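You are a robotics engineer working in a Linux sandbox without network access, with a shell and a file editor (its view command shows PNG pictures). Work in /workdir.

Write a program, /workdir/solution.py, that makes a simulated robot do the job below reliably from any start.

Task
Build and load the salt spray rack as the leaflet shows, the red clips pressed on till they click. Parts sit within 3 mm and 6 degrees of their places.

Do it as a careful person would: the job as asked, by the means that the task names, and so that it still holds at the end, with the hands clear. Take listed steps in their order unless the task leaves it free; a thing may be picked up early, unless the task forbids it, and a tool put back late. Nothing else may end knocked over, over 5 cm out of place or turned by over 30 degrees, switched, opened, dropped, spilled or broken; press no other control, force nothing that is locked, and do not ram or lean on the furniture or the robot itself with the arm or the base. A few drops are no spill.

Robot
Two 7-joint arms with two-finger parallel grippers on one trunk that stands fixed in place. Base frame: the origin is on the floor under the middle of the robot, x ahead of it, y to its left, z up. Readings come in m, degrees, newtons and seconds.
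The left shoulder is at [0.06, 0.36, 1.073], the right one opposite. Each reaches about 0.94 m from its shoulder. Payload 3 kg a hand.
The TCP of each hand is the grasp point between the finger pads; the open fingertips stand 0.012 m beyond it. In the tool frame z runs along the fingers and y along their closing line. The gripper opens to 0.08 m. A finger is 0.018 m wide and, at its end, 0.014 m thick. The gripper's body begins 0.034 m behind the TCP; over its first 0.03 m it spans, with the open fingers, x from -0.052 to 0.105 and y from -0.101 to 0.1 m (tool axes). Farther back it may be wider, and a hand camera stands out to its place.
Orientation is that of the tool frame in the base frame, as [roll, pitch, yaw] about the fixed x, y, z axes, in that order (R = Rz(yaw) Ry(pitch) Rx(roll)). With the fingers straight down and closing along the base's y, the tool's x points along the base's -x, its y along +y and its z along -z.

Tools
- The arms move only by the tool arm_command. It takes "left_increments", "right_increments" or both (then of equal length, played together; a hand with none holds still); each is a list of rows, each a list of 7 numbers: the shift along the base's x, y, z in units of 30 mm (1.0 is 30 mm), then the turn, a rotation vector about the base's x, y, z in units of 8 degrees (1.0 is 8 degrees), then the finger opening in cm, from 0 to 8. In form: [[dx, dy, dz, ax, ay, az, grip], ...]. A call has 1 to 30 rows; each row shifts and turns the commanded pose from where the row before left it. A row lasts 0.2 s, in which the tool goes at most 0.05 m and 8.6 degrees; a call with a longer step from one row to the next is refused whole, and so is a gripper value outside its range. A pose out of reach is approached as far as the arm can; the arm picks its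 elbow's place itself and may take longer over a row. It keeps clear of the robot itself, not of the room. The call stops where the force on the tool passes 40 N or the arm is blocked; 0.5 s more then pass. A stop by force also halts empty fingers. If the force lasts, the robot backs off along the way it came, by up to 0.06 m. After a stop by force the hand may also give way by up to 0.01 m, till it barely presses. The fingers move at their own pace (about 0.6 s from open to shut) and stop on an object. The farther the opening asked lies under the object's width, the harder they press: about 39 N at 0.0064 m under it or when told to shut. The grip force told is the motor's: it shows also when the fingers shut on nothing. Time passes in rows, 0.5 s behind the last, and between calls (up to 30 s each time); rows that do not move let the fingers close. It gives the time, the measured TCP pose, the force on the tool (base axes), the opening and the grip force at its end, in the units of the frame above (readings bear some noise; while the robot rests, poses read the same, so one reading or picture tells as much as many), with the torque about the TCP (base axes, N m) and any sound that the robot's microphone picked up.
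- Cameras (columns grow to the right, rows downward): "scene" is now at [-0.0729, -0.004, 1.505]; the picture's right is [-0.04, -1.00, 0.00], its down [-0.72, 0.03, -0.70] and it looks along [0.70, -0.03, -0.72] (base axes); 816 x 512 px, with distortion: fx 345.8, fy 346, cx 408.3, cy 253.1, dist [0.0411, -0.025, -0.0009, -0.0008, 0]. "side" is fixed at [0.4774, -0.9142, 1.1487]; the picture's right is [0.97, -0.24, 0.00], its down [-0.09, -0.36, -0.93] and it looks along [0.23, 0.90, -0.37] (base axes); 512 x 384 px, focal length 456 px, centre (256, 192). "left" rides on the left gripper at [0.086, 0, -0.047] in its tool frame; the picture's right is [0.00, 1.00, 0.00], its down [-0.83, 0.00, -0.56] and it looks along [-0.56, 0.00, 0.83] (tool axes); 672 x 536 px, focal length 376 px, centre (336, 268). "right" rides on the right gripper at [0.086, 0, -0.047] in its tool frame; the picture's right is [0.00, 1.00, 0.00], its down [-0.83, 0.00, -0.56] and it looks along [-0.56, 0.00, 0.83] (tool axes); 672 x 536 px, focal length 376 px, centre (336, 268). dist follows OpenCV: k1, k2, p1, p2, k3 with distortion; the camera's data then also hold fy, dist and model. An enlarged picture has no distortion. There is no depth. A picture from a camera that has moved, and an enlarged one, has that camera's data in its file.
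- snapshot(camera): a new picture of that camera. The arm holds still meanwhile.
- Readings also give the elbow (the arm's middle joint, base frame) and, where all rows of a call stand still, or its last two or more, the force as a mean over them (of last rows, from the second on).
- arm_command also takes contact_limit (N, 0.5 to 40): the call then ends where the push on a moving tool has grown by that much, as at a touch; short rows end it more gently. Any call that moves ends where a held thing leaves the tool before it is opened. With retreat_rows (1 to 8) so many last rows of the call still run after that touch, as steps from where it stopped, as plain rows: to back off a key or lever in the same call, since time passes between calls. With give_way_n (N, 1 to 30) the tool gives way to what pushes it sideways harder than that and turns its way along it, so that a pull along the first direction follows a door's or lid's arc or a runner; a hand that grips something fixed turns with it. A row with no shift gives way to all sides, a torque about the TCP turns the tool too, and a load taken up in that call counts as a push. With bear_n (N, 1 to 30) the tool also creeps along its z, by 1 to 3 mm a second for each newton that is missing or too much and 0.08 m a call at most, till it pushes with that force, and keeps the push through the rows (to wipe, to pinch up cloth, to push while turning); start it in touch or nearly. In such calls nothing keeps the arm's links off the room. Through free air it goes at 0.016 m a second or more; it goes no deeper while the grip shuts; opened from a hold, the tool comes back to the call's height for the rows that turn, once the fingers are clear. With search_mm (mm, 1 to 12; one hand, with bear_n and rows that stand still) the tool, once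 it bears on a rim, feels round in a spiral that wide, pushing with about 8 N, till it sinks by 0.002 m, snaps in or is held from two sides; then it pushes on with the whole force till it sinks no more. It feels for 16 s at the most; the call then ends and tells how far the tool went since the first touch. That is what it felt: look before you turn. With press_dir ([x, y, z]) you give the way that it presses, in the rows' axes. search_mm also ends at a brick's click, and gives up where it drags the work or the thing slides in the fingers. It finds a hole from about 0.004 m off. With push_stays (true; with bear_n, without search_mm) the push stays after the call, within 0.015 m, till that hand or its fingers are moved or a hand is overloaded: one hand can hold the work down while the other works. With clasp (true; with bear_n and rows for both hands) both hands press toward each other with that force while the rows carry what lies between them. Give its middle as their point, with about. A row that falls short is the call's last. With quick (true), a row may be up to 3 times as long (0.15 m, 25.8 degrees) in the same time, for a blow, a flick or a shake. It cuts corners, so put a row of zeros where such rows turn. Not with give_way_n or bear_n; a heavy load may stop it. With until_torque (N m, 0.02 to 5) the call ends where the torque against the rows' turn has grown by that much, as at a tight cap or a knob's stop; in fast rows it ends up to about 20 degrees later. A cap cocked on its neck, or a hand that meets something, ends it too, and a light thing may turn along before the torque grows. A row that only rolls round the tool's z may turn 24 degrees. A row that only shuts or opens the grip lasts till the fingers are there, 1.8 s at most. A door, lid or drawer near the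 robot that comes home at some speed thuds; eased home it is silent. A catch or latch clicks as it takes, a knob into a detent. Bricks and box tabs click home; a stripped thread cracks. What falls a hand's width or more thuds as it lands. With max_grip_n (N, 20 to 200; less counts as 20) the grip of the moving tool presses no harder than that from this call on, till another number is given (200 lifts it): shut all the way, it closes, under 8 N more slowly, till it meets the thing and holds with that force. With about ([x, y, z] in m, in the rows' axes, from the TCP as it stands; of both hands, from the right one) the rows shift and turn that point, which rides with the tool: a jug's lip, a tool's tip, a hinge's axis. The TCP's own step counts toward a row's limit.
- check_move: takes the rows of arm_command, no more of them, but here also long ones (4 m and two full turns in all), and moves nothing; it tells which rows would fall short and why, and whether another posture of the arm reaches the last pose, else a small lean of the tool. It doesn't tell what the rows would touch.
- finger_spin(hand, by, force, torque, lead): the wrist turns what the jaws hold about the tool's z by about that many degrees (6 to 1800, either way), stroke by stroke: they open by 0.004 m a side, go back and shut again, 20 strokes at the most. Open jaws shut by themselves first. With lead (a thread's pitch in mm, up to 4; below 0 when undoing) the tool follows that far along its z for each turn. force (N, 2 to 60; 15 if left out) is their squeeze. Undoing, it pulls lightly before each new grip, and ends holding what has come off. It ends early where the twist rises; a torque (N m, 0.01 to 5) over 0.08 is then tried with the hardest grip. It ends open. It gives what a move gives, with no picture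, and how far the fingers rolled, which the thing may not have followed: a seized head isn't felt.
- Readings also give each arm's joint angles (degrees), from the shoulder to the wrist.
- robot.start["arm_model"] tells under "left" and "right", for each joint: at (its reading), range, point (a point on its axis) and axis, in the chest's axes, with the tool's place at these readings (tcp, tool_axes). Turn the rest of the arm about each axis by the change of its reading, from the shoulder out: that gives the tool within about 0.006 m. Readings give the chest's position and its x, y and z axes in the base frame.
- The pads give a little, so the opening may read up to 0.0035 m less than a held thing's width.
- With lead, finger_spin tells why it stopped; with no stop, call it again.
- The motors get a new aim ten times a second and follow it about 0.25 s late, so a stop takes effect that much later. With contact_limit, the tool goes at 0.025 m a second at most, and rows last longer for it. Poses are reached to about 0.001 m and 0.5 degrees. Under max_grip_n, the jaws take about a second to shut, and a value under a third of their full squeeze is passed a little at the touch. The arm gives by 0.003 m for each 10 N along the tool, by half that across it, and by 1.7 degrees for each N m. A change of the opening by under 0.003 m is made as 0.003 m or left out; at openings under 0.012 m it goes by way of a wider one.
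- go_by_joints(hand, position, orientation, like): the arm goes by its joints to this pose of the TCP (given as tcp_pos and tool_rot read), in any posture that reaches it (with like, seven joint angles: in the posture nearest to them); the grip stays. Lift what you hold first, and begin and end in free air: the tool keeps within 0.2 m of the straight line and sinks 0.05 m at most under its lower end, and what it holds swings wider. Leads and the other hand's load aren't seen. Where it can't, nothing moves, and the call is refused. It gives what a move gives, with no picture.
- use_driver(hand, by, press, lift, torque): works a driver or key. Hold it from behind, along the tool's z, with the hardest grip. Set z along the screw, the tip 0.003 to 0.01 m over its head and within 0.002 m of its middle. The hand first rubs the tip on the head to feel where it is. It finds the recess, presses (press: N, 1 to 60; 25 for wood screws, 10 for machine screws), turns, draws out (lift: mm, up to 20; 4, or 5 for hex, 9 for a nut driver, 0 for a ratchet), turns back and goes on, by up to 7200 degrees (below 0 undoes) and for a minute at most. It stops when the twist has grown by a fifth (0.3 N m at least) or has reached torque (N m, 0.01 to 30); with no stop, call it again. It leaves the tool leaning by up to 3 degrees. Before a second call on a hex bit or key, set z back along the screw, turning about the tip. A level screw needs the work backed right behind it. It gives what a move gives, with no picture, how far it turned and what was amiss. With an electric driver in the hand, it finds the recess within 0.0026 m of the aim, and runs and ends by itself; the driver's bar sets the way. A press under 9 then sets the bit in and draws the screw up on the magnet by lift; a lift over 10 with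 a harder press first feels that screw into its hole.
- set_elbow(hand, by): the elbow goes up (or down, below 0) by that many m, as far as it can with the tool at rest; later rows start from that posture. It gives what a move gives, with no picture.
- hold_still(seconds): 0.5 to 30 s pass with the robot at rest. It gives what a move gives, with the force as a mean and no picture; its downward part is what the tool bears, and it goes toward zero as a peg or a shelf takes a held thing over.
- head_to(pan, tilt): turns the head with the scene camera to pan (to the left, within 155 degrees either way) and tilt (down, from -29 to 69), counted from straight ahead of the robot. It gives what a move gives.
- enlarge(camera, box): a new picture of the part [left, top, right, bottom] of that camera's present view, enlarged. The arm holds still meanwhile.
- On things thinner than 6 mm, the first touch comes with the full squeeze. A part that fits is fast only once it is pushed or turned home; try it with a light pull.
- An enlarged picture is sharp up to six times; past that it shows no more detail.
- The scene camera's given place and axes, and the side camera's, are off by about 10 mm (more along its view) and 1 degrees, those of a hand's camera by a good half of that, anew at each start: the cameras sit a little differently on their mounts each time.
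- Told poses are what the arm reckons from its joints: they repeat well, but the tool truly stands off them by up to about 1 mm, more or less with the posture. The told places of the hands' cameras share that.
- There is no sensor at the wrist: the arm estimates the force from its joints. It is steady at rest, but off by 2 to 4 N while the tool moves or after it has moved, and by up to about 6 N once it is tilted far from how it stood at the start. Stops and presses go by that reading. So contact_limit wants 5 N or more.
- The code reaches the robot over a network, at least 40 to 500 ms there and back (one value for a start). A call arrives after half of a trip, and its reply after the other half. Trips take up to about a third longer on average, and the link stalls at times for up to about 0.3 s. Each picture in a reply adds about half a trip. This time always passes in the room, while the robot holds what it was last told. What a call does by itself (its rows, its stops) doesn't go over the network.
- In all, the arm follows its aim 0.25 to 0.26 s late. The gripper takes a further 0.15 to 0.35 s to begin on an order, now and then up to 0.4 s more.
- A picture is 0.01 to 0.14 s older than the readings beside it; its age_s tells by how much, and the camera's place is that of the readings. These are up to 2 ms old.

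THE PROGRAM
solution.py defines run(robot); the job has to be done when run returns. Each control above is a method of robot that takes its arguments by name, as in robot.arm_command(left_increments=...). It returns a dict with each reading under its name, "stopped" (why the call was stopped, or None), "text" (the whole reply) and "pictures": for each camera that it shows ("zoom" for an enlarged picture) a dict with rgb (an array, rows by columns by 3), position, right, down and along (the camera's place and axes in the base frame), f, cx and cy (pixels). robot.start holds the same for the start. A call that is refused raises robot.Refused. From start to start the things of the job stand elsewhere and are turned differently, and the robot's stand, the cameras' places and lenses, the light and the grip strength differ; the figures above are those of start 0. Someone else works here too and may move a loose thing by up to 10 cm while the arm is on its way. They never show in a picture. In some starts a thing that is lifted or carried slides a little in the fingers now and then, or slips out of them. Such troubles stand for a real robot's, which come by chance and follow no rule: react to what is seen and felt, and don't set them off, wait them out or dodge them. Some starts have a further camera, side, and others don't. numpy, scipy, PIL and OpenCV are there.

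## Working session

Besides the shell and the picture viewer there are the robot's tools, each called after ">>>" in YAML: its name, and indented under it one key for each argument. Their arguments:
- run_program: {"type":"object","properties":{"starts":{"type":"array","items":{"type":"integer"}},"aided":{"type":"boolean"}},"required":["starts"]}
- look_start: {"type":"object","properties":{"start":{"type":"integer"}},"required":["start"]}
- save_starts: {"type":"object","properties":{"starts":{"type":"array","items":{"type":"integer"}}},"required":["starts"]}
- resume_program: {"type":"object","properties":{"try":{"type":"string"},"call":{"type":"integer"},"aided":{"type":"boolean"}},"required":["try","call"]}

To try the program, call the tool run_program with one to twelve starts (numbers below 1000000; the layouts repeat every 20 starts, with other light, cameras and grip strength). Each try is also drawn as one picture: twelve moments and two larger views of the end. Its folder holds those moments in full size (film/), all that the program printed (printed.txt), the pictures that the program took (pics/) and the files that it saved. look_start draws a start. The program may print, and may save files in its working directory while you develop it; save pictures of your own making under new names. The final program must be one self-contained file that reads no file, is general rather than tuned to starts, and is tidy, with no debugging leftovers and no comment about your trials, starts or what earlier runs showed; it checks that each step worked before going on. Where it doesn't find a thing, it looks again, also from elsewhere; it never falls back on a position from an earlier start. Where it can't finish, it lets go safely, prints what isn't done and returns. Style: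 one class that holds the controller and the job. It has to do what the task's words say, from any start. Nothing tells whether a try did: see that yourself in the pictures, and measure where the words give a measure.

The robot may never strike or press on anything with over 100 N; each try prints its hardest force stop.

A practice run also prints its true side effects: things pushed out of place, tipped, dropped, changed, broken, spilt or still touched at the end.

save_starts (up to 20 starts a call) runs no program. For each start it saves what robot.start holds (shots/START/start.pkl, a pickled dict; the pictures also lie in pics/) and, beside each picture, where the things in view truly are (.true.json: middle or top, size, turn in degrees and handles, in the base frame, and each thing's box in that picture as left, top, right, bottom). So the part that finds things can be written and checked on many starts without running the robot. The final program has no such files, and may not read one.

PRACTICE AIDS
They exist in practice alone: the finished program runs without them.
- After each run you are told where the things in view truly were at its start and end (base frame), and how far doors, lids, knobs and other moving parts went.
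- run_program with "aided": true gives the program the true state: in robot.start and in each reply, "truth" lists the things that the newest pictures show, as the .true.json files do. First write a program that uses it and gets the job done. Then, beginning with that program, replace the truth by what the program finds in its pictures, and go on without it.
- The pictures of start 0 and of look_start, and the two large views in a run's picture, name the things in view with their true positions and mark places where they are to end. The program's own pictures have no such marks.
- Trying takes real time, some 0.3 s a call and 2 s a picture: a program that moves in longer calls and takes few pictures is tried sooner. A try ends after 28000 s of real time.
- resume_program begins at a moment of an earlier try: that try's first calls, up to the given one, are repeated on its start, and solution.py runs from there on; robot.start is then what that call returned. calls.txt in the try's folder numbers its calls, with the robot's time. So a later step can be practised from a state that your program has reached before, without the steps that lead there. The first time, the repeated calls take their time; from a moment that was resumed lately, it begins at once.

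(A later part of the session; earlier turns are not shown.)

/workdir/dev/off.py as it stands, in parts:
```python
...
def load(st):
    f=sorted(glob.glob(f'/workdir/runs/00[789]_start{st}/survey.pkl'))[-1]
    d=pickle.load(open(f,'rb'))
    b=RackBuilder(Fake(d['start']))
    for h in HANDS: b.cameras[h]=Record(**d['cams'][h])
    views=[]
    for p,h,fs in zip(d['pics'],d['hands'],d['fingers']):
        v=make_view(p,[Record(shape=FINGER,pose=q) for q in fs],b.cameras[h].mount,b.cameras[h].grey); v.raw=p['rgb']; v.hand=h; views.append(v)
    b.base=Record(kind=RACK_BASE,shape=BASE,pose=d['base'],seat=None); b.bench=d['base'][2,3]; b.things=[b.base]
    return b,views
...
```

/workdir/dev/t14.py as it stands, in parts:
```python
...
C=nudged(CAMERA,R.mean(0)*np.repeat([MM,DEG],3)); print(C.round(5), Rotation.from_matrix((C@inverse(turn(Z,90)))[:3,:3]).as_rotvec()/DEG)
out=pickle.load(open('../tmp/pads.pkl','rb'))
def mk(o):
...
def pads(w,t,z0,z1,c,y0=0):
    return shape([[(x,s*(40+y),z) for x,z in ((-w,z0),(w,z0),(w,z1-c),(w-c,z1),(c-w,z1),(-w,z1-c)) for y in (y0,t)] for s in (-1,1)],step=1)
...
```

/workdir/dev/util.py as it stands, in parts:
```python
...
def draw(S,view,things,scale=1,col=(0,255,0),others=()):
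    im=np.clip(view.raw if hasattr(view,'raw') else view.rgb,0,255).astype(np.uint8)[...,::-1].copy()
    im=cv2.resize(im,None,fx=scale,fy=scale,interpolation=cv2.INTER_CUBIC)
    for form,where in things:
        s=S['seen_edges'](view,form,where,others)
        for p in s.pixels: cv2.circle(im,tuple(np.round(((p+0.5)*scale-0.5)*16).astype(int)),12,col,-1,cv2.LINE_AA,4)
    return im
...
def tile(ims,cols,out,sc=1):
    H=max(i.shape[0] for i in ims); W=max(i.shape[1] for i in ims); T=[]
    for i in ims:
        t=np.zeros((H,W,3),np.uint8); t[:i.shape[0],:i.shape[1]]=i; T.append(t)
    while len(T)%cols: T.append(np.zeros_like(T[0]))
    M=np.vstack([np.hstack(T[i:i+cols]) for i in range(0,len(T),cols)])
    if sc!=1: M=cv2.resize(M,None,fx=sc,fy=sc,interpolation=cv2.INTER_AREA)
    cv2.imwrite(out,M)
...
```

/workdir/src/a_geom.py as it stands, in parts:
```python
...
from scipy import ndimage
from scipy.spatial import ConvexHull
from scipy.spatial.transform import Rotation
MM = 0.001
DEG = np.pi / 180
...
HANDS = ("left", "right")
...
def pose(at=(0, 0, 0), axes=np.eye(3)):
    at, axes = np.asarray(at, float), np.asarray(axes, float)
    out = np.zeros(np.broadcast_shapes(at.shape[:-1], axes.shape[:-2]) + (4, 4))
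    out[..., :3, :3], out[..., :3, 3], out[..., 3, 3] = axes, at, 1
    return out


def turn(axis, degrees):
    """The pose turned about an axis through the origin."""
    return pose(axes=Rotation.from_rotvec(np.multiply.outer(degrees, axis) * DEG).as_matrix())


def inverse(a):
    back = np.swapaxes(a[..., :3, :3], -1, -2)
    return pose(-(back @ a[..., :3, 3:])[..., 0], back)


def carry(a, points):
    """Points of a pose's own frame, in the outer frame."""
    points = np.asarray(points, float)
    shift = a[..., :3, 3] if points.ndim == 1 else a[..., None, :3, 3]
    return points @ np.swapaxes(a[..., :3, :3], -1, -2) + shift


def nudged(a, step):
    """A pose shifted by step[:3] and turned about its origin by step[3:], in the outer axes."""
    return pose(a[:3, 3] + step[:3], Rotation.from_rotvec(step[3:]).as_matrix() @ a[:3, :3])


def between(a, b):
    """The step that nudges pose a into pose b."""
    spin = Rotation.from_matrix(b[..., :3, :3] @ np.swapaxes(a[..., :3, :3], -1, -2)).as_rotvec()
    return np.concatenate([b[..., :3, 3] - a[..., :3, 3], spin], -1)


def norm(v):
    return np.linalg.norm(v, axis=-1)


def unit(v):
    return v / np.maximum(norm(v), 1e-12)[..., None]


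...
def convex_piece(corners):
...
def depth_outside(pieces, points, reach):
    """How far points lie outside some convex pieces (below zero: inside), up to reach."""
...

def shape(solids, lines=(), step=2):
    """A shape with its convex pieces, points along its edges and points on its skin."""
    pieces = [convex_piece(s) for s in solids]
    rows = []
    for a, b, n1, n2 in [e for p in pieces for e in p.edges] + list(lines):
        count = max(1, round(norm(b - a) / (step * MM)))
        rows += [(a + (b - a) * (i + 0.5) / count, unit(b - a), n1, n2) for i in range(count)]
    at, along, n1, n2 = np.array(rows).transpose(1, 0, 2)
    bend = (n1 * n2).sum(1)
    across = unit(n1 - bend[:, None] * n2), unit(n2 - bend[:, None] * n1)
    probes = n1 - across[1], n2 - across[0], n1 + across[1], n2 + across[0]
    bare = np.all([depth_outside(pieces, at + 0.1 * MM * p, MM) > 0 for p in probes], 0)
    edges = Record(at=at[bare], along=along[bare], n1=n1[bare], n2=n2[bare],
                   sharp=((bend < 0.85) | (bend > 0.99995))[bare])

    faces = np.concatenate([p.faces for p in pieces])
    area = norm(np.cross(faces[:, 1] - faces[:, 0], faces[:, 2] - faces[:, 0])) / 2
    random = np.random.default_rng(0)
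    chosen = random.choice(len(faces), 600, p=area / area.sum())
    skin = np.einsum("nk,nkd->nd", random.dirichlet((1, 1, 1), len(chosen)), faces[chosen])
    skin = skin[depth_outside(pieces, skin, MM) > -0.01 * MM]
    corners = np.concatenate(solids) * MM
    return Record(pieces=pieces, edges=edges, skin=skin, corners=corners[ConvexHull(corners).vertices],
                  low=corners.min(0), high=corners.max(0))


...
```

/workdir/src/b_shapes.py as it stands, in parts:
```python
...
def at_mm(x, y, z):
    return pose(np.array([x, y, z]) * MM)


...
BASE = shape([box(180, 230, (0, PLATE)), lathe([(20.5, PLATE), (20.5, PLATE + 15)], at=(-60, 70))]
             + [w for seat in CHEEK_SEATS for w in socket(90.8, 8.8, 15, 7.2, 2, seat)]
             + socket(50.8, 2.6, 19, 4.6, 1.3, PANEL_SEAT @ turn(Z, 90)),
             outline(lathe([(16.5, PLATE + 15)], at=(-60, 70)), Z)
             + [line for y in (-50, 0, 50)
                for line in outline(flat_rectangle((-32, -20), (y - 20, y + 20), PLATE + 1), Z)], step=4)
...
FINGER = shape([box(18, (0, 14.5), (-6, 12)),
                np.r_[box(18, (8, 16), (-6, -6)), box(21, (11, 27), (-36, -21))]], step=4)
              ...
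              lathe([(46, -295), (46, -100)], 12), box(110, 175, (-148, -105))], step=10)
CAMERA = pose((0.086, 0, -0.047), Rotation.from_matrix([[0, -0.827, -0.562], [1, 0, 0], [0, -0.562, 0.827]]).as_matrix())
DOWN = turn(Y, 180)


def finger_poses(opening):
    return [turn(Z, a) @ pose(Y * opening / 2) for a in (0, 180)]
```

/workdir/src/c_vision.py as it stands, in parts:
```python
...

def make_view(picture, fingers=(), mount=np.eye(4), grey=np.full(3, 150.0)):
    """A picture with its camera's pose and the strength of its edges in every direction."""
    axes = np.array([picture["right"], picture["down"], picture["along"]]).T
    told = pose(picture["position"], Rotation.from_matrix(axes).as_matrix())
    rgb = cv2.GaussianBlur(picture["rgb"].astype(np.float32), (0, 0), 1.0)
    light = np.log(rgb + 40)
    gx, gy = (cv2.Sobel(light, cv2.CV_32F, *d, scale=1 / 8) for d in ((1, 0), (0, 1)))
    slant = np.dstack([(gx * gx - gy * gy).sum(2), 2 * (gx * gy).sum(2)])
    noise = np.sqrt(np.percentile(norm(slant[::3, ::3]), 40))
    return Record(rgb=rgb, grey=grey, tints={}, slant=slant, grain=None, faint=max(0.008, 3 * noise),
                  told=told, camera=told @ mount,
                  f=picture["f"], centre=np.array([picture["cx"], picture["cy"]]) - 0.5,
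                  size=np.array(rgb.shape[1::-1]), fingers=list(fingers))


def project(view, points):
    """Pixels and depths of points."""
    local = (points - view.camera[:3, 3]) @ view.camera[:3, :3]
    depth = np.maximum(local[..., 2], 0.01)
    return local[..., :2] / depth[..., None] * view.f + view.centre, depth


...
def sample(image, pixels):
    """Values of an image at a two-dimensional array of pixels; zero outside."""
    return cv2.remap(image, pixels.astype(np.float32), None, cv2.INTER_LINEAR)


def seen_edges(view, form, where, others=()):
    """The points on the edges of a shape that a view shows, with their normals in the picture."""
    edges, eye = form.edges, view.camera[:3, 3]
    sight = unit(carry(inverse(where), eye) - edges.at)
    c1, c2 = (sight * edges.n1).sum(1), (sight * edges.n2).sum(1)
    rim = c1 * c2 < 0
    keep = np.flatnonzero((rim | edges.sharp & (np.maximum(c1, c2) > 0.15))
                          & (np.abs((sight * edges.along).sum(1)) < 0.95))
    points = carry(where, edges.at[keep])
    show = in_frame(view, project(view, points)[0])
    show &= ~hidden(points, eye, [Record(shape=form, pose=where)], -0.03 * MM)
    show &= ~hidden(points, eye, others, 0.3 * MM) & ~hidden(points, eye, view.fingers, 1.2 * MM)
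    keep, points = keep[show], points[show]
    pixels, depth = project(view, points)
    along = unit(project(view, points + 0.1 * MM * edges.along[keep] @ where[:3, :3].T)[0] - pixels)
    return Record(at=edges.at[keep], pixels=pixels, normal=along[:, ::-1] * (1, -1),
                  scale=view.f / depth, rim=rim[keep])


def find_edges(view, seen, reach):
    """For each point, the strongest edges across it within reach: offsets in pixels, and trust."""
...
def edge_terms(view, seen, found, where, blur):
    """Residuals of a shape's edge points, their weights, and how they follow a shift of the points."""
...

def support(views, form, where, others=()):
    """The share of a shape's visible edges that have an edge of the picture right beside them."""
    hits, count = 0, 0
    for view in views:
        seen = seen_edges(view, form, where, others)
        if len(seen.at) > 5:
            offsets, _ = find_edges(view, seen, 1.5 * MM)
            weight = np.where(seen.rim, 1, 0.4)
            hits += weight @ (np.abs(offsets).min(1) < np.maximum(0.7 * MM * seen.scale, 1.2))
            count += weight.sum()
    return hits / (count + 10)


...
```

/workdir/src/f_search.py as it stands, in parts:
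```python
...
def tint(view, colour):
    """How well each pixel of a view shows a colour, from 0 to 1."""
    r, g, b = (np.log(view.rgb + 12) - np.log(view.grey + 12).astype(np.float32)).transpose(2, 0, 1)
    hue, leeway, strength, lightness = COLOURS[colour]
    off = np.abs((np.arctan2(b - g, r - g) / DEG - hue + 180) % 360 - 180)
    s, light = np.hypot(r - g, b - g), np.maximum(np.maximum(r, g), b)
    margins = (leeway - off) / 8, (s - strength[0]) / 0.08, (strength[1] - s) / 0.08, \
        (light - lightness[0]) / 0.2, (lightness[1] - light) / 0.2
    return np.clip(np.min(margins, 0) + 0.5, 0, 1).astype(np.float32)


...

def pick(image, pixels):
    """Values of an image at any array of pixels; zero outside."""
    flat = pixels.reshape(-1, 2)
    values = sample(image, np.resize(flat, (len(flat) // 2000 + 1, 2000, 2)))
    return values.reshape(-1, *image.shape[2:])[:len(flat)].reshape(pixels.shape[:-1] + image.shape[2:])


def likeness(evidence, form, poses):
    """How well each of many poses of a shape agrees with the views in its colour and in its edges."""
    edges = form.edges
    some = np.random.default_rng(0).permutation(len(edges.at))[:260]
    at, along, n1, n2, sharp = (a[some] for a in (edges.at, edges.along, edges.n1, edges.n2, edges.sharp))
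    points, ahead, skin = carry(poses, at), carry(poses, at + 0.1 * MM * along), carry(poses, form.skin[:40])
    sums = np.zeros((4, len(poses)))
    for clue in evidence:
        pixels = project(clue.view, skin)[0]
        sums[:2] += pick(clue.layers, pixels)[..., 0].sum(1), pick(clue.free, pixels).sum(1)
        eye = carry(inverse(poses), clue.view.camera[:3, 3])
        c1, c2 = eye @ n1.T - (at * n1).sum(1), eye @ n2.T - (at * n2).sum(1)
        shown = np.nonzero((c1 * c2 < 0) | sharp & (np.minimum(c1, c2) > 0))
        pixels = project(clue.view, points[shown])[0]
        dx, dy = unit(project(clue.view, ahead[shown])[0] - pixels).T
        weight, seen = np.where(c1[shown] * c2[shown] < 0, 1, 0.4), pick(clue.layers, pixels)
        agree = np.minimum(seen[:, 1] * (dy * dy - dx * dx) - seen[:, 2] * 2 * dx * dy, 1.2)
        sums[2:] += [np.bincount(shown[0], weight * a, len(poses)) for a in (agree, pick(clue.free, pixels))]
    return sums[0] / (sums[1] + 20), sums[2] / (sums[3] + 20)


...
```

```bash
cd /workdir/dev && cat > t16.py <<'EOF'
from off import *
from scipy.optimize import least_squares
out=pickle.load(open('../tmp/pads.pkl','rb'))
C=CAMERA
def mk(o):
    sl=np.zeros((536,672,2),np.float32); sl[330:]=o['slant']
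    return Record(slant=sl,faint=0.015,told=C,camera=C@o['mount'],f=o['f'],centre=o['centre'],size=np.array([672,536]),fingers=[])
V=[mk(o) for o in out]
def segs(p):
    w,t,z0,zt,t2=p
    L=[((w,0,z0+1),(w,0,z0+5.5)),((w,1,z0),(w,t-1,z0)),((w,t,z0+1),(w,t,z0+13)),((w-1,1.5,zt),(w-1,t,zt)),((-w,1,z0),(-w,t2-1,z0)),((-w,0,z0+1),(-w,0,z0+5.5)),((w-1,t2,z0),(1-w,t2,z0))]
    A=np.array(L,float); A[...,1]+=40
    return np.r_[A,A*(1,-1,1)]/1000
tt=np.linspace(0,1,6)[None,:,None]
def pts(p):
    A=segs(p); return (A[:,:1]*(1-tt)+A[:,1:]*tt).reshape(-1,3), np.repeat(unit(A[:,1]-A[:,0]),6,0)
def seen(v,P,Dn,w):
    px,dep=project(v,carry(w,P)); al=unit(project(v,carry(w,P+1e-4*Dn))[0]-px)
    return Record(at=P,pixels=px,normal=al[:,::-1]*(1,-1),scale=v.f/dep)
p=np.array([8.8,10.7,-6,11.2,9.3])
W=[]
P,Dn=pts(p)
for v in V:   # coarse search
    G=np.array(list(product(np.arange(-6,6,.4),np.arange(-3,3,.3),np.arange(-5,7,.4))))/1000
    s=seen(v,P,Dn,np.eye(4)); nx,ny=s.normal.T
    sl=pick(v.slant,project(v,P[None,::2]+G[:,None])[0]); pw=np.sqrt(np.maximum(sl[...,0]*(nx*nx-ny*ny)[::2]+sl[...,1]*(2*nx*ny)[::2],0))
    W.append(np.r_[G[(pw/(pw+0.05)).mean(1).argmax()],0,0,0])
W=np.array(W); print((W[:,:3]*1000).mean(0),(W[:,:3]*1000).std(0))
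for it in range(4):
    P,Dn=pts(p); obs=[]
    for v,w in zip(V,W):
        s=seen(v,P,Dn,nudged(np.eye(4),w)); off,tr=find_edges(v,s,1.2*MM)
        k=(tr*np.exp(-.5*(off/2)**2)).argmax(1); o=off[np.arange(len(off)),k]; ok=np.abs(o)<3
        obs.append((s.pixels+np.where(ok,o,0)[:,None]*s.normal,s.normal,ok))
    def res(x,split=False):
        P,_=pts(x[:5]); w=x[5:].reshape(-1,6)/1000; r=[]
        for v,wi,(q,n,ok) in zip(V,w,obs): r.append(((project(v,carry(nudged(np.eye(4),wi),P))[0]-q)*n).sum(1)*ok)
        if split: return np.array(r)
        m=w[:,:3].mean(0); along=C[:3,2]
        return np.r_[np.concatenate(r)/0.4,w[:,3:].ravel()/0.002,(m-along*(m@along))/0.0001]
    x=least_squares(res,np.r_[p,(W*1000).ravel()],loss='soft_l1',max_nfev=6).x
    p=x[:5]; W=x[5:].reshape(-1,6)/1000
    r=res(x,True); print(p.round(2),(W*1000).mean(0).round(2),(W*1000).std(0).round(2),'rms',r.std().round(2),r.reshape(40,14,6).mean((0,2)).round(2))
EOF
python t16.py
```

```text
[-0.95  -0.075  2.11 ] [0.99473615 0.54806478 1.26960624]
[ 8.9   9.93 -6.1  10.91  8.96] [-0.74 -0.09  2.1   0.   -0.   -0.  ] [1.02 0.58 1.27 0.01 0.   0.01] rms 1.09 [ 0.91  0.07  0.03  0.15 -0.09  1.5   0.02 -0.94 -0.17 -0.1  -0.27 -0.01
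 -1.21 -0.01]
[ 8.68  9.45 -6.5  10.46  8.47] [ 0.12 -0.1   2.07  0.   -0.01 -0.  ] [1.11 0.61 1.31 0.14 0.01 0.06] rms 0.84 [-0.33 -0.28 -0.17  0.23  0.18 -0.1   0.06  0.2   0.21  0.12 -0.2  -0.29
  0.16 -0.07]
[ 8.7   9.42 -6.49 10.65  8.47] [ 0.08 -0.11  2.08  0.01 -0.02 -0.01] [1.12 0.6  1.29 0.21 0.02 0.1 ] rms 0.59 [-0.27 -0.26  0.02  0.15  0.16  0.3  -0.04  0.13  0.2  -0.04 -0.04 -0.26
 -0.03 -0.04]
[ 8.7   9.42 -6.49 10.82  8.47] [ 0.07 -0.11  2.08  0.01 -0.03 -0.01] [1.13 0.6  1.27 0.26 0.02 0.12] rms 0.51 [-0.27 -0.27  0.03  0.    0.16  0.32 -0.03  0.11  0.21 -0.07  0.06 -0.25
 -0.06 -0.03]
```

```bash
cd /workdir && python - <<'EOF'
import re
p='src/a_geom.py'; s=open(p).read()
old=s[s.index('def shape(solids'):s.index('    faces = np.concatenate([p.faces')]
new='''def edge_points(lines, pieces, step):
    """Points along those lines that are not buried in some pieces, with the faces beside them."""
    rows = []
    for a, b, n1, n2 in lines:
        count = max(1, round(norm(b - a) / (step * MM)))
        rows += [(a + (b - a) * (i + 0.5) / count, unit(b - a), n1, n2) for i in range(count)]
    at, along, n1, n2 = np.array(rows).transpose(1, 0, 2)
    bend = (n1 * n2).sum(1)
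    across = unit(n1 - bend[:, None] * n2), unit(n2 - bend[:, None] * n1)
    probes = n1 - across[1], n2 - across[0], n1 + across[1], n2 + across[0]
    bare = np.all([depth_outside(pieces, at + 0.1 * MM * p, MM) > 0 for p in probes], 0)
    return Record(at=at[bare], along=along[bare], n1=n1[bare], n2=n2[bare],
                  sharp=((bend < 0.85) | (bend > 0.99995))[bare])


def shape(solids, lines=(), step=2):
    """A shape with its convex pieces, points along its edges and points on its skin."""
    pieces = [convex_piece(s) for s in solids]
    edges = edge_points([e for p in pieces for e in p.edges] + list(lines), pieces, step)
'''
s=s.replace(old,new)
s=s.replace("from scipy.spatial import ConvexHull","from scipy.optimize import linear_sum_assignment\nfrom scipy.spatial import ConvexHull")
open(p,'w').write(s)

p='src/b_shapes.py'; s=open(p).read()
s=s.replace('''DOWN = turn(Y, 180)
''','''DOWN = turn(Y, 180)

# Edges of the wide open fingers' pads, which a hand's camera sees in every picture.
PAD_LINES = [((8.7, 0, -5.5), (8.7, 0, -1)), ((8.7, 1, -6.5), (8.7, 8.4, -6.5)), ((8.7, 9.4, -5.5), (8.7, 9.4, 6.5)),
             ((7.7, 1.5, 10.8), (7.7, 9.4, 10.8)), ((-8.7, 1, -6.5), (-8.7, 7.5, -6.5)),
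             ((-8.7, 0, -5.5), (-8.7, 0, -1)), ((7.7, 8.5, -6.5), (-7.7, 8.5, -6.5))]
OPEN_PADS = Record(pieces=[], edges=edge_points(
    [(*(np.add(ends, 40 * Y) * (1, side, 1) * MM), X, X) for ends in PAD_LINES for side in (-1, 1)], [], 1))
''')
open(p,'w').write(s)

p='src/c_vision.py'; s=open(p).read()
old=s[s.index('def make_view'):s.index('def project')]
new='''def make_view(picture, lens):
    """A picture with its camera's pose and the strength of its edges in every direction."""
    axes = np.array([picture["right"], picture["down"], picture["along"]]).T
    told = pose(picture["position"], Rotation.from_matrix(axes).as_matrix())
    rgb = cv2.GaussianBlur(picture["rgb"].astype(np.float32), (0, 0), 1.0)
    light = np.log(rgb + 40)
    gx, gy = (cv2.Sobel(light, cv2.CV_32F, *d, scale=1 / 8) for d in ((1, 0), (0, 1)))
    slant = np.dstack([(gx * gx - gy * gy).sum(2), 2 * (gx * gy).sum(2)])
    noise = np.sqrt(np.percentile(norm(slant[::3, ::3]), 40))
    return Record(rgb=rgb, slant=slant, faint=max(0.008, 3 * noise), fingers=[],
                  told=told, lens=lens, sway=Record(pose=np.eye(4)), camera=told @ lens.pose, f=picture["f"],
                  centre=np.array([picture["cx"], picture["cy"]]) - 0.5, size=np.array(rgb.shape[1::-1]))


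'''
s=s.replace(old,new)
old=s[s.index('def support'):]
new='''def tally(views, form, where, others=()):
    """How many of a shape's visible edge points have an edge of the picture beside them, and of how many."""
    hits, count = 0, 0
    for view in views:
        seen = seen_edges(view, form, where, others)
        if len(seen.at) > 5:
            offsets, _ = find_edges(view, seen, 1.5 * MM)
            weight = np.where(seen.rim, 1, 0.4)
            hits += weight @ (np.abs(offsets).min(1) < np.maximum(0.7 * MM * seen.scale, 1.2))
            count += weight.sum()
    return hits, count


def support(views, form, where, others=()):
    hits, count = tally(views, form, where, others)
    return hits / (count + 10)


def adjust(views, things, reaches, pad_views=()):
    """Moves some level things, the cameras on their mounts and each single view a little,
    till the things' edges meet those of the views and the pads' edges those of the pad views."""
    pads = Record(shape=OPEN_PADS, pose=np.eye(4))
    pairs = [(v, t, [o for o in things if o is not t]) for v, t in product(views, things)
             if norm(v.told[:3, 3] - t.pose[:3, 3]) < 0.6] + [(v, pads, []) for v in pad_views]
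    unknowns = {id(t): (t, t.pose, (0.05, 0.05, 0.01, 1e-4, 1e-4, 0.3)) for t in things}
    for view in views:
        unknowns[id(view.lens)] = view.lens, np.eye(4), np.repeat([6 * MM, 0.7 * DEG], 3)
        unknowns[id(view.sway)] = view.sway, np.eye(4), np.repeat([0.6 * MM, 0.1 * DEG], 3)
    slots = {key: 6 * i + np.arange(6) for i, key in enumerate(unknowns)}
    hold = np.concatenate([slack for _, _, slack in unknowns.values()]) ** -2
    for reach in np.array(reaches) * MM:
        looks = [(v, t, seen_edges(v, t.shape, t.pose, others)) for v, t, others in pairs]
        looks = [(v, t, s, find_edges(v, s, reach)) for v, t, s in looks if len(s.at) > 5]
        for blur in reach * np.array([0.6, 0.45, 0.35, 0.25]):
            matrix = np.diag(hold)
            vector = hold * np.concatenate([between(u.pose, start) for u, start, _ in unknowns.values()])
            for view, thing, seen, found in looks:
                points, miss, weight, pull = edge_terms(view, seen, found, thing.pose, blur / (4 if thing is pads else 1))
                by_thing = np.c_[pull, np.cross(points - thing.pose[:3, 3], pull)]
                by_camera = -np.c_[pull @ view.told[:3, :3], np.cross(points - view.camera[:3, 3], pull) @ view.told[:3, :3]]
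                moved = [(u, s) for u, s in ((thing, by_thing), (view.lens, by_camera), (view.sway, by_camera)) if id(u) in slots]
                columns, slope = np.concatenate([slots[id(u)] for u, _ in moved]), np.hstack([s for _, s in moved])
                weight = weight * min(1, 40 / len(weight))
                matrix[np.ix_(columns, columns)] += slope.T @ (slope * weight[:, None])
                vector[columns] += slope.T @ (miss * weight)
            for (unknown, _, _), step in zip(unknowns.values(), np.linalg.solve(matrix, vector).reshape(-1, 6)):
                unknown.pose = nudged(unknown.pose, step)
            for view in [*views, *pad_views]:
                view.camera = view.told @ view.lens.pose @ view.sway.pose


def pad_view(views):
    """The mean of one camera's views with the fingers wide open, in the tool's frame.
    Shifts the camera on its mount to where the pads fit it best."""
    lens = views[0].lens
    view = Record(**{**vars(views[0]), "slant": np.mean([v.slant for v in views], 0), "fingers": [],
                     "told": CAMERA, "camera": CAMERA @ lens.pose, "sway": Record(pose=np.eye(4))})
    seen = seen_edges(view, OPEN_PADS, np.eye(4))
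    shifts = np.mgrid[-6:6:0.4, -4:4:0.3, -6:6:0.4].reshape(3, -1).T * MM
    nx, ny = seen.normal[::3].T
    slant = pick(view.slant, project(view, seen.at[::3] - shifts[:, None])[0])
    power = np.sqrt(np.maximum(slant[..., 0] * (nx * nx - ny * ny) + slant[..., 1] * 2 * nx * ny, 0))
    lens.pose = pose(shifts[(power / (power + 0.05)).mean(1).argmax()] @ CAMERA[:3, :3]) @ lens.pose
    for each in [view, *views]:
        each.camera = each.told @ lens.pose @ each.sway.pose
    return view
'''
s=s.replace(old,new)
s=s.replace('''def seen_edges(view''','''def pick(image, pixels):
    """Values of an image at any array of pixels; zero outside."""
    flat = pixels.reshape(-1, 2)
    values = sample(image, np.resize(flat, (len(flat) // 2000 + 1, 2000, 2)))
    return values.reshape(-1, *image.shape[2:])[:len(flat)].reshape(pixels.shape[:-1] + image.shape[2:])


def seen_edges(view''')
open(p,'w').write(s)
p='src/f_search.py'; s=open(p).read()
old=s[s.index('def pick('):s.index('def likeness')]
s=s.replace(old,'').replace("view.grey","view.lens.grey")
open(p,'w').write(s)
p='dev/off.py'; s=open(p).read()
s=s.replace("b.cameras[h]=Record(**d['cams'][h])","b.cameras[h]=Record(pose=d['cams'][h]['mount'],grey=d['cams'][h]['grey'])")
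s=s.replace("v=make_view(p,[Record(shape=FINGER,pose=q) for q in fs],b.cameras[h].mount,b.cameras[h].grey);","v=make_view(p,b.cameras[h]); v.fingers=[Record(shape=FINGER,pose=v.told@inverse(CAMERA)@q) for q in finger_poses(0.08)];")
open(p,'w').write(s)
EOF
cat > dev/t17.py <<'EOF'
from off import *
D=[]
for st in map(int,sys.argv[1:]):
    b,views=load(st); s='%2d'%st; pv=[]
    for k,h in enumerate(HANDS):
        vs=views[8*k:8*k+8]; base=Record(shape=BASE,pose=b.base.pose); b.cameras[h].pose=np.eye(4)
        for v in vs: v.camera=v.told
        adjust(vs[:4],[base],(12,8,5,3,2))
        m0=b.cameras[h].pose
        pv.append(pad_view(vs[:4])); m1=b.cameras[h].pose
        adjust(vs[:4],[base],(3,2,1.3,1),pv[-1:])
        m2=b.cameras[h].pose; D.append(between(np.eye(4),m2)/np.repeat([MM,DEG],3))
        s+=' | %s shift %s then %s base %s sup %.2f pad %.2f'%(h[0],(between(m0,m1)[:3]*1000).round(1),(between(m1,m2)/np.repeat([MM,DEG],3)).round(1),np.round((base.pose[:3,3]-np.round(base.pose[:3,3],2))*1000,1),support(vs[:4],BASE,base.pose),support(pv[-1:],OPEN_PADS,np.eye(4)))
    print(s,flush=True)
print(np.mean(D,0).round(2),np.std(D,0).round(2))
EOF
cd dev; export OMP_NUM_THREADS=1; python t17.py $(seq 0 19)
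```

```text
 0 | l shift [-0.1  1.2 -2.5] then [-0.1  0.2  0.2  0.   0.  -0.1] base [ 0.3 -0.7  0.9] sup 0.75 pad 0.74 | r shift [ 0.5  0.4 -0.7] then [ 0.6  0.2  0.1  0.1 -0.2  0.2] base [0.7 1.1 0.4] sup 0.76 pad 0.74
 1 | l shift [ 0.2  2.4 -2.8] then [ 0.2  0.2  0.   0.2 -0.1  0.2] base [-0.9  0.2 -0.2] sup 0.77 pad 0.72 | r shift [-0.1  1.5 -2.9] then [-0.2  0.1  0.2  0.   0.  -0.2] base [-0.9  0.5  0.2] sup 0.75 pad 0.72
 2 | l shift [-0.4 -0.7  1. ] then [-0.3 -0.1 -0.2 -0.   0.1 -0. ] base [ 0.5 -0.5  0.5] sup 0.73 pad 0.75 | r shift [ 0.5  1.  -2.2] then [ 0.1  0.3  0.1  0.  -0.1  0. ] base [-0.4  0.9 -0.2] sup 0.78 pad 0.72
 3 | l shift [ 0.2 -0.3 -0.2] then [ 1.   0.1  0.2 -0.  -0.2  0.5] base [ 0.8 -0.3  0.5] sup 0.73 pad 0.72 | r shift [-0.7  1.2 -2.5] then [-0.6  0.3  0.1  0.   0.2 -0.4] base [-0.7  0.1  0.1] sup 0.77 pad 0.74
 4 | l shift [-1.3  0.  -1.4] then [-1.5  0.4  0.6 -0.   0.4 -0.7] base [-0.5  0.3  0.4] sup 0.76 pad 0.72 | r shift [-0.1  0.7 -1. ] then [ 0.1 -0.   0.   0.  -0.  -0.1] base [-0.5  0.3 -0.3] sup 0.77 pad 0.73
 5 | l shift [-1.  -0.3  1.2] then [-0.9  0.4  0.   0.1  0.3 -0.5] base [-0.1  0.9 -0.3] sup 0.75 pad 0.72 | r shift [ 0.2  0.3 -1.2] then [ 0.2  0.1  0.1 -0.  -0.1  0. ] base [0.7 1.1 0.6] sup 0.72 pad 0.70
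 6 | l shift [-0.1 -0.9  1.3] then [-0.3  0.1  0.2  0.   0.1 -0.1] base [0.6 0.9 0.2] sup 0.75 pad 0.80 | r shift [ 0.2  1.  -0.8] then [ 0.1  0.1 -0.3  0.1 -0.1 -0. ] base [ 0.4 -0.8 -0.3] sup 0.78 pad 0.73
 7 | l shift [-0.7  2.6 -3.1] then [-0.6  0.1 -0.2  0.1  0.2 -0.3] base [-0.1  0.3 -0.8] sup 0.76 pad 0.70 | r shift [-0.1  0.3  0.2] then [ 0.  -0.1 -0.3  0.   0.  -0.1] base [-0.   0.1  0.2] sup 0.80 pad 0.77
 8 | l shift [-0.1  1.  -0.8] then [-0.1  0.1 -0.2  0.1  0.   0. ] base [-0.4 -0.2  0.2] sup 0.80 pad 0.77 | r shift [ 0.2 -1.2  1.1] then [-0.1  0.   0.3 -0.  -0.  -0.1] base [1.9 1.2 1.2] sup 0.75 pad 0.78
 9 | l shift [ 0.2  0.9 -1.3] then [ 0.3  0.4  0.2  0.1 -0.1  0.2] base [0.3 0.2 0.2] sup 0.82 pad 0.76 | r shift [-0.1  1.8 -2.6] then [ 0.2  0.1  0.   0.1 -0.   0.1] base [-0.3  0.1  0.9] sup 0.77 pad 0.77
10 | l shift [ 0.8 -0.1 -0.6] then [ 0.8 -0.2 -0.3 -0.1 -0.3  0.3] base [ 0.4 -0.2  0.5] sup 0.74 pad 0.72 | r shift [ 0.5  1.  -2.2] then [-0.   0.2  0.2  0.  -0.1 -0.1] base [-0.4  0.2  0.9] sup 0.75 pad 0.72
11 | l shift [ 0.5  2.8 -4.9] then [ 0.6  0.1  0.   0.1 -0.2  0.2] base [ 0.  -0.3  0.5] sup 0.79 pad 0.71 | r shift [ 0.2  2.4 -5.6] then [ 0.1  0.3 -0.1  0.  -0.1  0. ] base [-0.2  1.2  1.1] sup 0.77 pad 0.70
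12 | l shift [-0.1  0.2  6.9] then [ 0.6  0.4  0.2  0.1 -0.5 -0.3] base [-0.3  0.4  2.2] sup 0.69 pad 0.56 | r shift [-0.1  2.4 -4.2] then [-0.1  0.2  0.2  0.   0.  -0. ] base [-0.4  1.8  1. ] sup 0.77 pad 0.72
13 | l shift [ 0.5 -1.3  2. ] then [ 0.5 -0.1 -0.2 -0.  -0.1  0.1] base [1.1 0.1 0.8] sup 0.76 pad 0.53 | r shift [ 0.8  1.7 -1.8] then [ 1.3 -0.  -0.3  0.1 -0.4  0.6] base [ 0.1  0.9 -0.1] sup 0.77 pad 0.72
14 | l shift [ 0.5 -0.3  1.2] then [ 0.1 -0.1 -0.1  0.  -0.1  0. ] base [ 1.1 -1.3 -0.2] sup 0.74 pad 0.74 | r shift [-0.1  1.1 -1.7] then [ 0.1 -0.1 -0.2  0.  -0.   0.1] base [-0.5  0.5  0.2] sup 0.77 pad 0.79
15 | l shift [-0.1  0.1  0.6] then [ 0.5  0.  -0.1  0.1 -0.1  0.2] base [ 0.7 -0.1  0.5] sup 0.74 pad 0.71 | r shift [-0.1  0.4 -0.7] then [ 0.   0.3 -0.1  0.1  0.  -0.1] base [ 1.1 -0.4  0.5] sup 0.78 pad 0.72
16 | l shift [-0.1  0.3  0.2] then [ 0.2  0.1  0.1  0.1 -0.   0. ] base [ 0.4  0.3 -0.1] sup 0.76 pad 0.74 | r shift [ 0.2  1.6 -2.3] then [ 0.5  0.2  0.1  0.1 -0.2  0.2] base [1.2 0.1 0.4] sup 0.77 pad 0.72
17 | l shift [ 0.5 -0.6  1.5] then [ 0.4  0.1 -0.1  0.  -0.1  0. ] base [0.7 0.1 0.1] sup 0.79 pad 0.75 | r shift [ 0.8  1.5 -1.4] then [ 0.9 -0.2 -0.3  0.1 -0.3  0.4] base [-1.  -0.  -0.8] sup 0.76 pad 0.73
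18 | l shift [-0.4  1.7 -1.8] then [ 0.1  0.2 -0.1  0.1  0.   0.1] base [0.6 0.4 1.1] sup 0.74 pad 0.77 | r shift [ 0.5  1.3 -2. ] then [ 0.3 -0.  -0.2  0.  -0.2  0.1] base [-0.7 -0.1 -0.2] sup 0.76 pad 0.72
19 | l shift [-0.1  1.  -0.8] then [-0.4  0.  -0.3  0.1  0.1 -0.2] base [1.7 0.  0.8] sup 0.77 pad 0.75 | r shift [ 0.2 -0.3  1.2] then [-0.1  0.2 -0.1  0.1 -0.  -0.4] base [-0.2 -1.4 -1. ] sup 0.78 pad 0.72
[-0.46  1.92  0.57  0.22 -0.07  0.09] [3.29 3.2  6.57 0.34 0.32 0.35]
```

```bash
cd /workdir && python - <<'EOF'
p='src/b_shapes.py'; s=open(p).read()
old=s[s.index('PAD_LINES = '):s.index('OPEN_PADS')]
new='''PAD_LINES = [((8.7, 0, -5), (8.7, 0, -0.5)), ((8.7, 1, -6), (8.7, 8.4, -6)), ((8.7, 9.4, -5), (8.7, 9.4, 7)),
             ((7.7, 1.5, 11.3), (7.7, 9.4, 11.3)), ((-8.7, 1, -6), (-8.7, 7.5, -6)),
             ((-8.7, 0, -5), (-8.7, 0, -0.5)), ((7.7, 8.5, -6), (-7.7, 8.5, -6))]
'''
s=s.replace(old,new).replace("pose((0.086, 0, -0.047), Rotation.from_matrix([[0, -0.827, -0.562], [1, 0, 0], [0, -0.562, 0.827]]).as_matrix())","at_mm(85.8, 0, -47.5) @ turn(Y, -34.2) @ turn(Z, 90)")
open(p,'w').write(s)
EOF
cd dev; cat >> t17.py <<'EOF'
ims=[]
for v in pv:
    v.raw=np.dstack([np.minimum(np.sqrt(norm(v.slant))/0.12,1)*255]*3); ims.append(draw(S,v,[(OPEN_PADS,np.eye(4))],2.5,(0,0,255))[900:]); print(between(np.eye(4),v.lens.pose)/np.repeat([MM,DEG],3))
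tile(ims,1,'../tmp/a.png')
EOF
export OMP_NUM_THREADS=1; python t17.py $(seq 0 19) | tail -3; python t17.py 13 12
```

```text
[-0.51  1.13  0.94  0.17 -0.06  0.1 ] [3.34 3.19 5.84 0.34 0.32 0.36]
[-3.04889234  1.43017577 -5.70358342  0.52172219 -0.03066555 -0.11231286]
[-4.0503092  -0.17885813 10.37732349  0.72420652  0.09771659 -0.16625848]
13 | l shift [ 0.5 -2.1  2.4] then [ 0.4 -0.1  0.1 -0.1 -0.1  0.1] base [ 1.1  0.1 -0.1] sup 0.76 pad 0.53 | r shift [ 0.8  0.9 -1.3] then [ 1.2 -0.1 -0.   0.  -0.3  0.6] base [ 0.2  0.8 -0.9] sup 0.77 pad 0.72
12 | l shift [-1.9 -0.3 -7.4] then [ 0.8  0.4 -0.4  0.5 -0.3 -0.1] base [-1.6  0.3 -1.6] sup 0.34 pad 0.45 | r shift [-0.1  1.7 -3.2] then [-0.1  0.1 -0.1 -0.   0.  -0. ] base [-0.3  1.8  0.1] sup 0.77 pad 0.72
[-2.07 -2.82 -1.85  0.19  0.09  0.45] [3.71 5.93 5.86 0.3  0.22 0.24]
[-5.86976086 -0.0929132   4.86720039  0.5842758   0.05561987  0.87006259]
[-5.60559728  1.80884522 -3.27568185  0.39028531  0.14981234  0.32456837]
```

View /workdir/tmp/a.png

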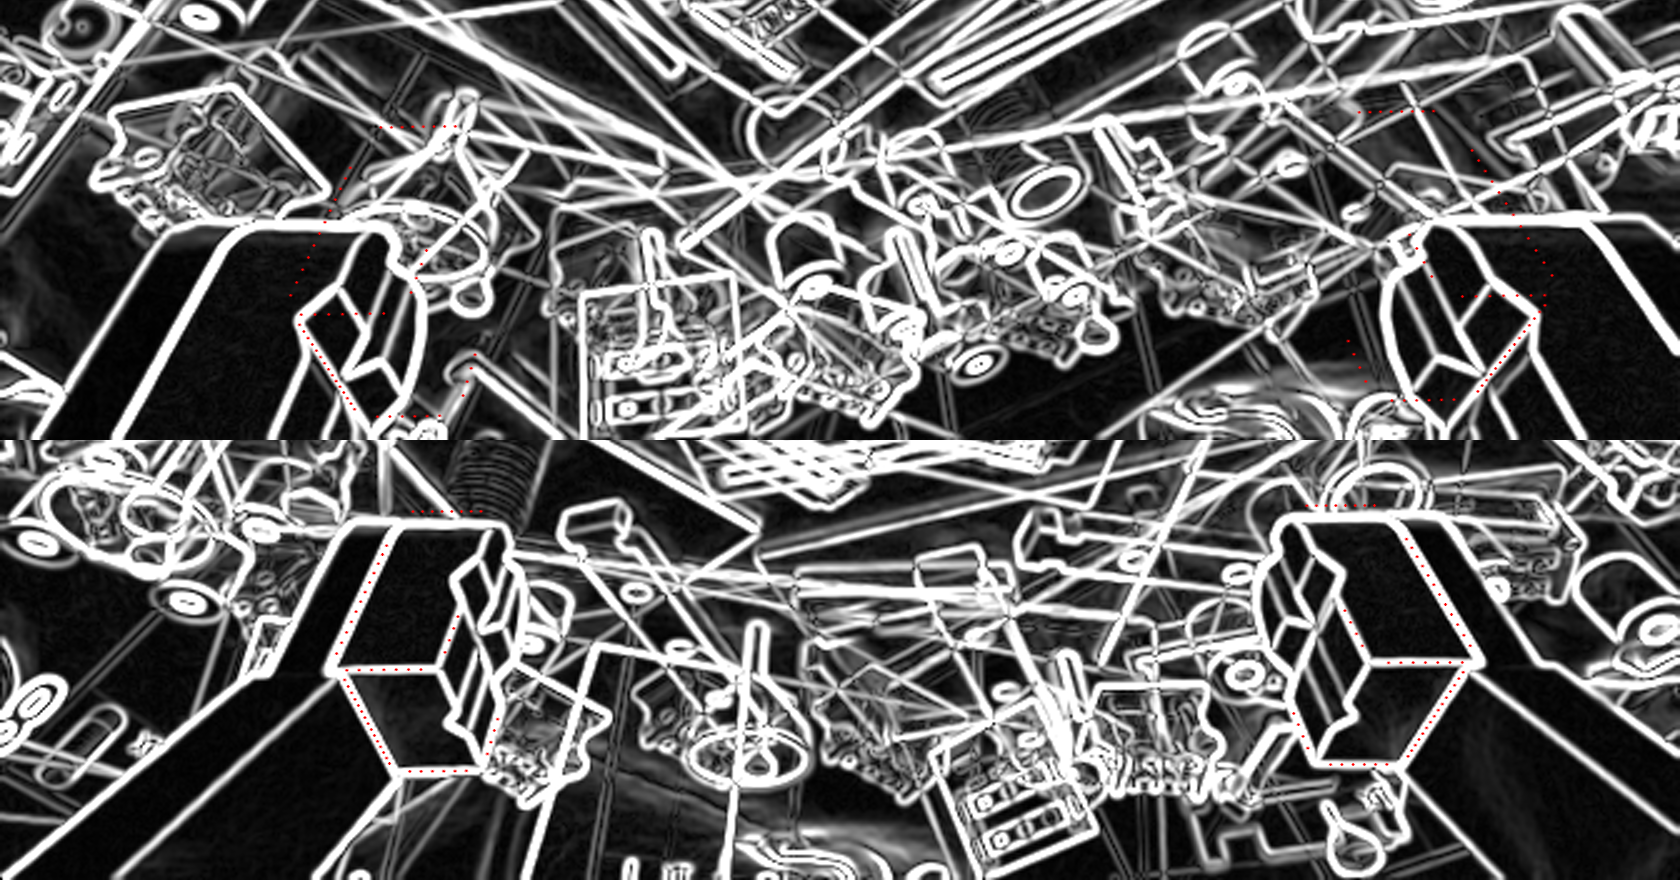

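```bash
cd /workdir && python - <<'EOF'
p='src/b_shapes.py'; s=open(p).read()
old=s[s.index('PAD_LINES = '):s.index('OPEN_PADS')]
new='''PAD_LINES = [((8.7, 0, -5), (8.7, 0, -0.5)), ((8.7, 1, -6), (8.7, 8.4, -6)), ((8.7, 9.4, -5), (8.7, 9.4, 7)),
             ((7.7, 1.5, 10.3), (7.7, 12, 10.3)), ((-8.7, 1, -6), (-8.7, 7.5, -6)), ((8.7, 14, -5), (8.7, 14, 7)),
             ((-8.7, 0, -5), (-8.7, 0, -0.5)), ((7.7, 8.5, -6), (-7.7, 8.5, -6))]
'''
s=s.replace(old,new)
open(p,'w').write(s)
p='src/c_vision.py'; s=open(p).read()
s=s.replace('np.mean([v.slant for v in views], 0), "fingers"','np.median([v.slant for v in views], 0), "fingers"').replace("The mean of one camera's views with the fingers wide open, in the tool's frame.","What one camera's views with the fingers wide open have in common, in the tool's frame.")
s=s.replace("np.mgrid[-6:6:0.4, -4:4:0.3, -6:6:0.4]","np.mgrid[-5:5:0.4, -3:3:0.3, -6:6:0.4]").replace("[::3].T\n    slant = pick(view.slant, project(view, seen.at[::3] -","[::2].T\n    slant = pick(view.slant, project(view, seen.at[::2] -")
open(p,'w').write(s)
EOF
cd dev; cat > t17.py <<'EOF'
from off import *
D=[]; R=[]; PV=[]
for st in map(int,sys.argv[1:]):
    b,views=load(st); s='%2d'%st; pv=[]
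    for k,h in enumerate(HANDS):
        vs=views[8*k:8*k+4]; res=[]
        for z in (0,-12,12):
            base=Record(shape=BASE,pose=b.base.pose); b.cameras[h].pose=at_mm(0,0,z)
            for v in vs: v.sway.pose=np.eye(4); v.camera=v.told@v.lens.pose
            adjust(vs,[base],(12,8,5,3,2,1.3)); res.append((support(vs,BASE,base.pose),base,b.cameras[h].pose))
        _,base,m0=max(res,key=lambda r:r[0]); b.cameras[h].pose=m0
        pv.append(pad_view(vs)); m1=b.cameras[h].pose
        adjust(vs,[base],(4,3,2,1.3,1),pv[-1:])
        m2=b.cameras[h].pose; D.append(between(np.eye(4),m2)/np.repeat([MM,DEG],3))
        s+=' | %s %s shift %s base %s sup %.2f pad %.2f'%(h[0],np.round([r[0] for r in res],2),(between(m0,m1)[:3]*1000).round(1),np.round((base.pose[:3,3]-np.round(base.pose[:3,3],2))*1000,1),support(vs,BASE,base.pose),support(pv[-1:],OPEN_PADS,np.eye(4)))
        se=seen_edges(pv[-1],OPEN_PADS,np.eye(4))
        if len(se.at)==len(OPEN_PADS.edges.at):
            o,tr=find_edges(pv[-1],se,1.5*MM); k=np.abs(o).argmin(1); R.append(o[np.arange(len(o)),k]/se.scale*1000*np.sign(se.normal@[0.01,1]))
    print(s,flush=True); PV+=pv
print(np.mean(D,0).round(2),np.std(D,0).round(2))
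if R:
  R=np.median(R,0); i=0
  for ends in PAD_LINES:
    n=max(1,round(norm(np.subtract(*ends)))); print(ends,np.median(R[i:i+n]).round(2),np.median(R[i+n:i+2*n]).round(2)); i+=2*n
EOF
export OMP_NUM_THREADS=1; python t17.py $(seq 0 19)
```

```text
 0 | l [0.75 0.75 0.75] shift [ 0.   0.7 -1.4] base [ 0.3 -0.7 -0. ] sup 0.75 pad 0.85 | r [0.76 0.76 0.76] shift [ 0.6 -0.1  0.4] base [ 0.9  1.  -0.5] sup 0.76 pad 0.85
 1 | l [0.77 0.77 0.77] shift [-0.   1.5 -1.9] base [-0.7  0.2 -1.2] sup 0.77 pad 0.85 | r [0.75 0.75 0.75] shift [ 0.   1.  -1.8] base [-0.7  0.5 -0.7] sup 0.75 pad 0.85
 2 | l [0.73 0.73 0.73] shift [-0.6 -1.3  1.5] base [ 0.5 -0.4 -0.5] sup 0.73 pad 0.85 | r [0.78 0.78 0.78] shift [ 0.3  0.5 -1.1] base [-0.3  0.8 -1.2] sup 0.78 pad 0.85
 3 | l [0.73 0.73 0.73] shift [ 0.3 -0.8  0.9] base [ 0.9 -0.1 -0.5] sup 0.72 pad 0.85 | r [0.77 0.77 0.77] shift [-0.6  0.6 -2. ] base [-0.6  0.  -0.9] sup 0.77 pad 0.84
 4 | l [0.76 0.76 0.76] shift [-1.5 -0.5 -0.3] base [-0.4  0.3 -0.6] sup 0.76 pad 0.85 | r [0.77 0.77 0.77] shift [-0.   0.2  0.1] base [-0.3  0.3 -1.3] sup 0.77 pad 0.85
 5 | l [0.74 0.74 0.74] shift [-0.9 -0.6  2. ] base [-0.   1.  -1.3] sup 0.74 pad 0.85 | r [0.72 0.72 0.72] shift [ 0.3  0.1 -0.4] base [ 0.9  1.2 -0.3] sup 0.72 pad 0.85
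 6 | l [0.75 0.75 0.75] shift [ 0.  -1.4  2.4] base [ 0.7  1.2 -0.7] sup 0.75 pad 0.85 | r [0.77 0.77 0.77] shift [ 0.3  0.4 -0.2] base [ 0.6 -0.7 -1.2] sup 0.77 pad 0.85
 7 | l [0.76 0.76 0.76] shift [-0.6  1.7 -2.2] base [-0.1  0.4 -1.8] sup 0.76 pad 0.85 | r [0.8 0.8 0.8] shift [ 0.  -0.3  0.8] base [ 0.1  0.1 -0.8] sup 0.80 pad 0.85
 8 | l [0.8 0.8 0.8] shift [-0.3  0.4 -0.2] base [-0.3 -0.2 -0.8] sup 0.80 pad 0.85 | r [0.75 0.75 0.75] shift [ 0.3 -1.7  2.2] base [1.9 1.3 0.3] sup 0.75 pad 0.84
 9 | l [0.82 0.82 0.82] shift [ 0.   0.4 -0.2] base [ 0.6  0.  -0.7] sup 0.82 pad 0.85 | r [0.78 0.78 0.78] shift [-0.   1.  -1.8] base [-0.2  0.2 -0. ] sup 0.77 pad 0.85
10 | l [0.74 0.74 0.74] shift [ 0.9 -0.7 -0. ] base [ 0.4 -0.2 -0.4] sup 0.74 pad 0.85 | r [0.76 0.76 0.76] shift [ 0.3  0.5 -1.1] base [-0.3  0.2 -0. ] sup 0.76 pad 0.84
11 | l [0.78 0.78 0.78] shift [ 0.6  2.3 -3.8] base [ 0.  -0.3 -0.4] sup 0.78 pad 0.85 | r [0.77 0.77 0.77] shift [ 0.3  2.1 -4.9] base [0.  1.3 0.2] sup 0.77 pad 0.83
12 | l [0.51 0.52 0.77] shift [-0.3 -1.6  2.8] base [-0.1 -0.5 -0.4] sup 0.78 pad 0.69 | r [0.77 0.77 0.77] shift [ 0.   1.9 -3.1] base [-0.3  1.8  0. ] sup 0.77 pad 0.85
13 | l [0.76 0.68 0.76] shift [ 0.6 -1.9  3.1] base [ 1.3 -0.1 -0.4] sup 0.76 pad 0.77 | r [0.77 0.77 0.77] shift [ 0.9  0.8 -0.9] base [ 0.2  0.8 -1.1] sup 0.77 pad 0.85
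14 | l [0.74 0.74 0.74] shift [ 0.3 -1.2  2.1] base [ 1.2 -1.4 -1.2] sup 0.74 pad 0.85 | r [0.77 0.77 0.77] shift [ 0.   0.3 -0.8] base [-0.2  0.5 -0.8] sup 0.77 pad 0.85
15 | l [0.75 0.75 0.75] shift [ 0.  -0.5  1.1] base [ 0.6  0.2 -0.4] sup 0.75 pad 0.83 | r [0.78 0.78 0.78] shift [0.  0.2 0.1] base [ 1.5 -0.4 -0.3] sup 0.78 pad 0.85
16 | l [0.76 0.76 0.76] shift [ 0.  -0.2  1.3] base [ 0.5  0.3 -1.1] sup 0.76 pad 0.85 | r [0.77 0.77 0.77] shift [ 0.3  1.1 -1.2] base [ 1.4  0.2 -0.5] sup 0.77 pad 0.85
17 | l [0.79 0.79 0.79] shift [ 0.6 -1.2  2.1] base [ 0.7  0.1 -0.8] sup 0.79 pad 0.85 | r [0.77 0.77 0.77] shift [ 0.9  0.6 -0.5] base [-0.8  0.  -1.8] sup 0.76 pad 0.85
18 | l [0.74 0.74 0.74] shift [-0.3  1.2 -0.7] base [0.7 0.6 0.2] sup 0.74 pad 0.85 | r [0.76 0.76 0.76] shift [ 0.3  0.7 -1.4] base [-0.5 -0.1 -1.1] sup 0.76 pad 0.85
19 | l [0.77 0.77 0.77] shift [ 0.   0.4 -0.2] base [ 1.6  0.  -0.2] sup 0.77 pad 0.85 | r [0.77 0.77 0.77] shift [ 0.3 -1.   1.8] base [-0.1 -1.3 -2. ] sup 0.78 pad 0.83
[-0.51  1.1   1.43  0.17 -0.05  0.08] [3.28 3.21 6.66 0.33 0.32 0.35]
((8.7, 0, -5), (8.7, 0, -0.5)) 0.01 -0.0
((8.7, 1, -6), (8.7, 8.4, -6)) -0.05 -0.05
((8.7, 9.4, -5), (8.7, 9.4, 7)) -0.01 0.02
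((7.7, 1.5, 10.3), (7.7, 12, 10.3)) 0.29 0.28
((-8.7, 1, -6), (-8.7, 7.5, -6)) 0.02 0.03
((8.7, 14, -5), (8.7, 14, 7)) -0.42 -0.38
((-8.7, 0, -5), (-8.7, 0, -0.5)) -0.18 -0.02
((7.7, 8.5, -6), (-7.7, 8.5, -6)) -0.07 -0.07
```

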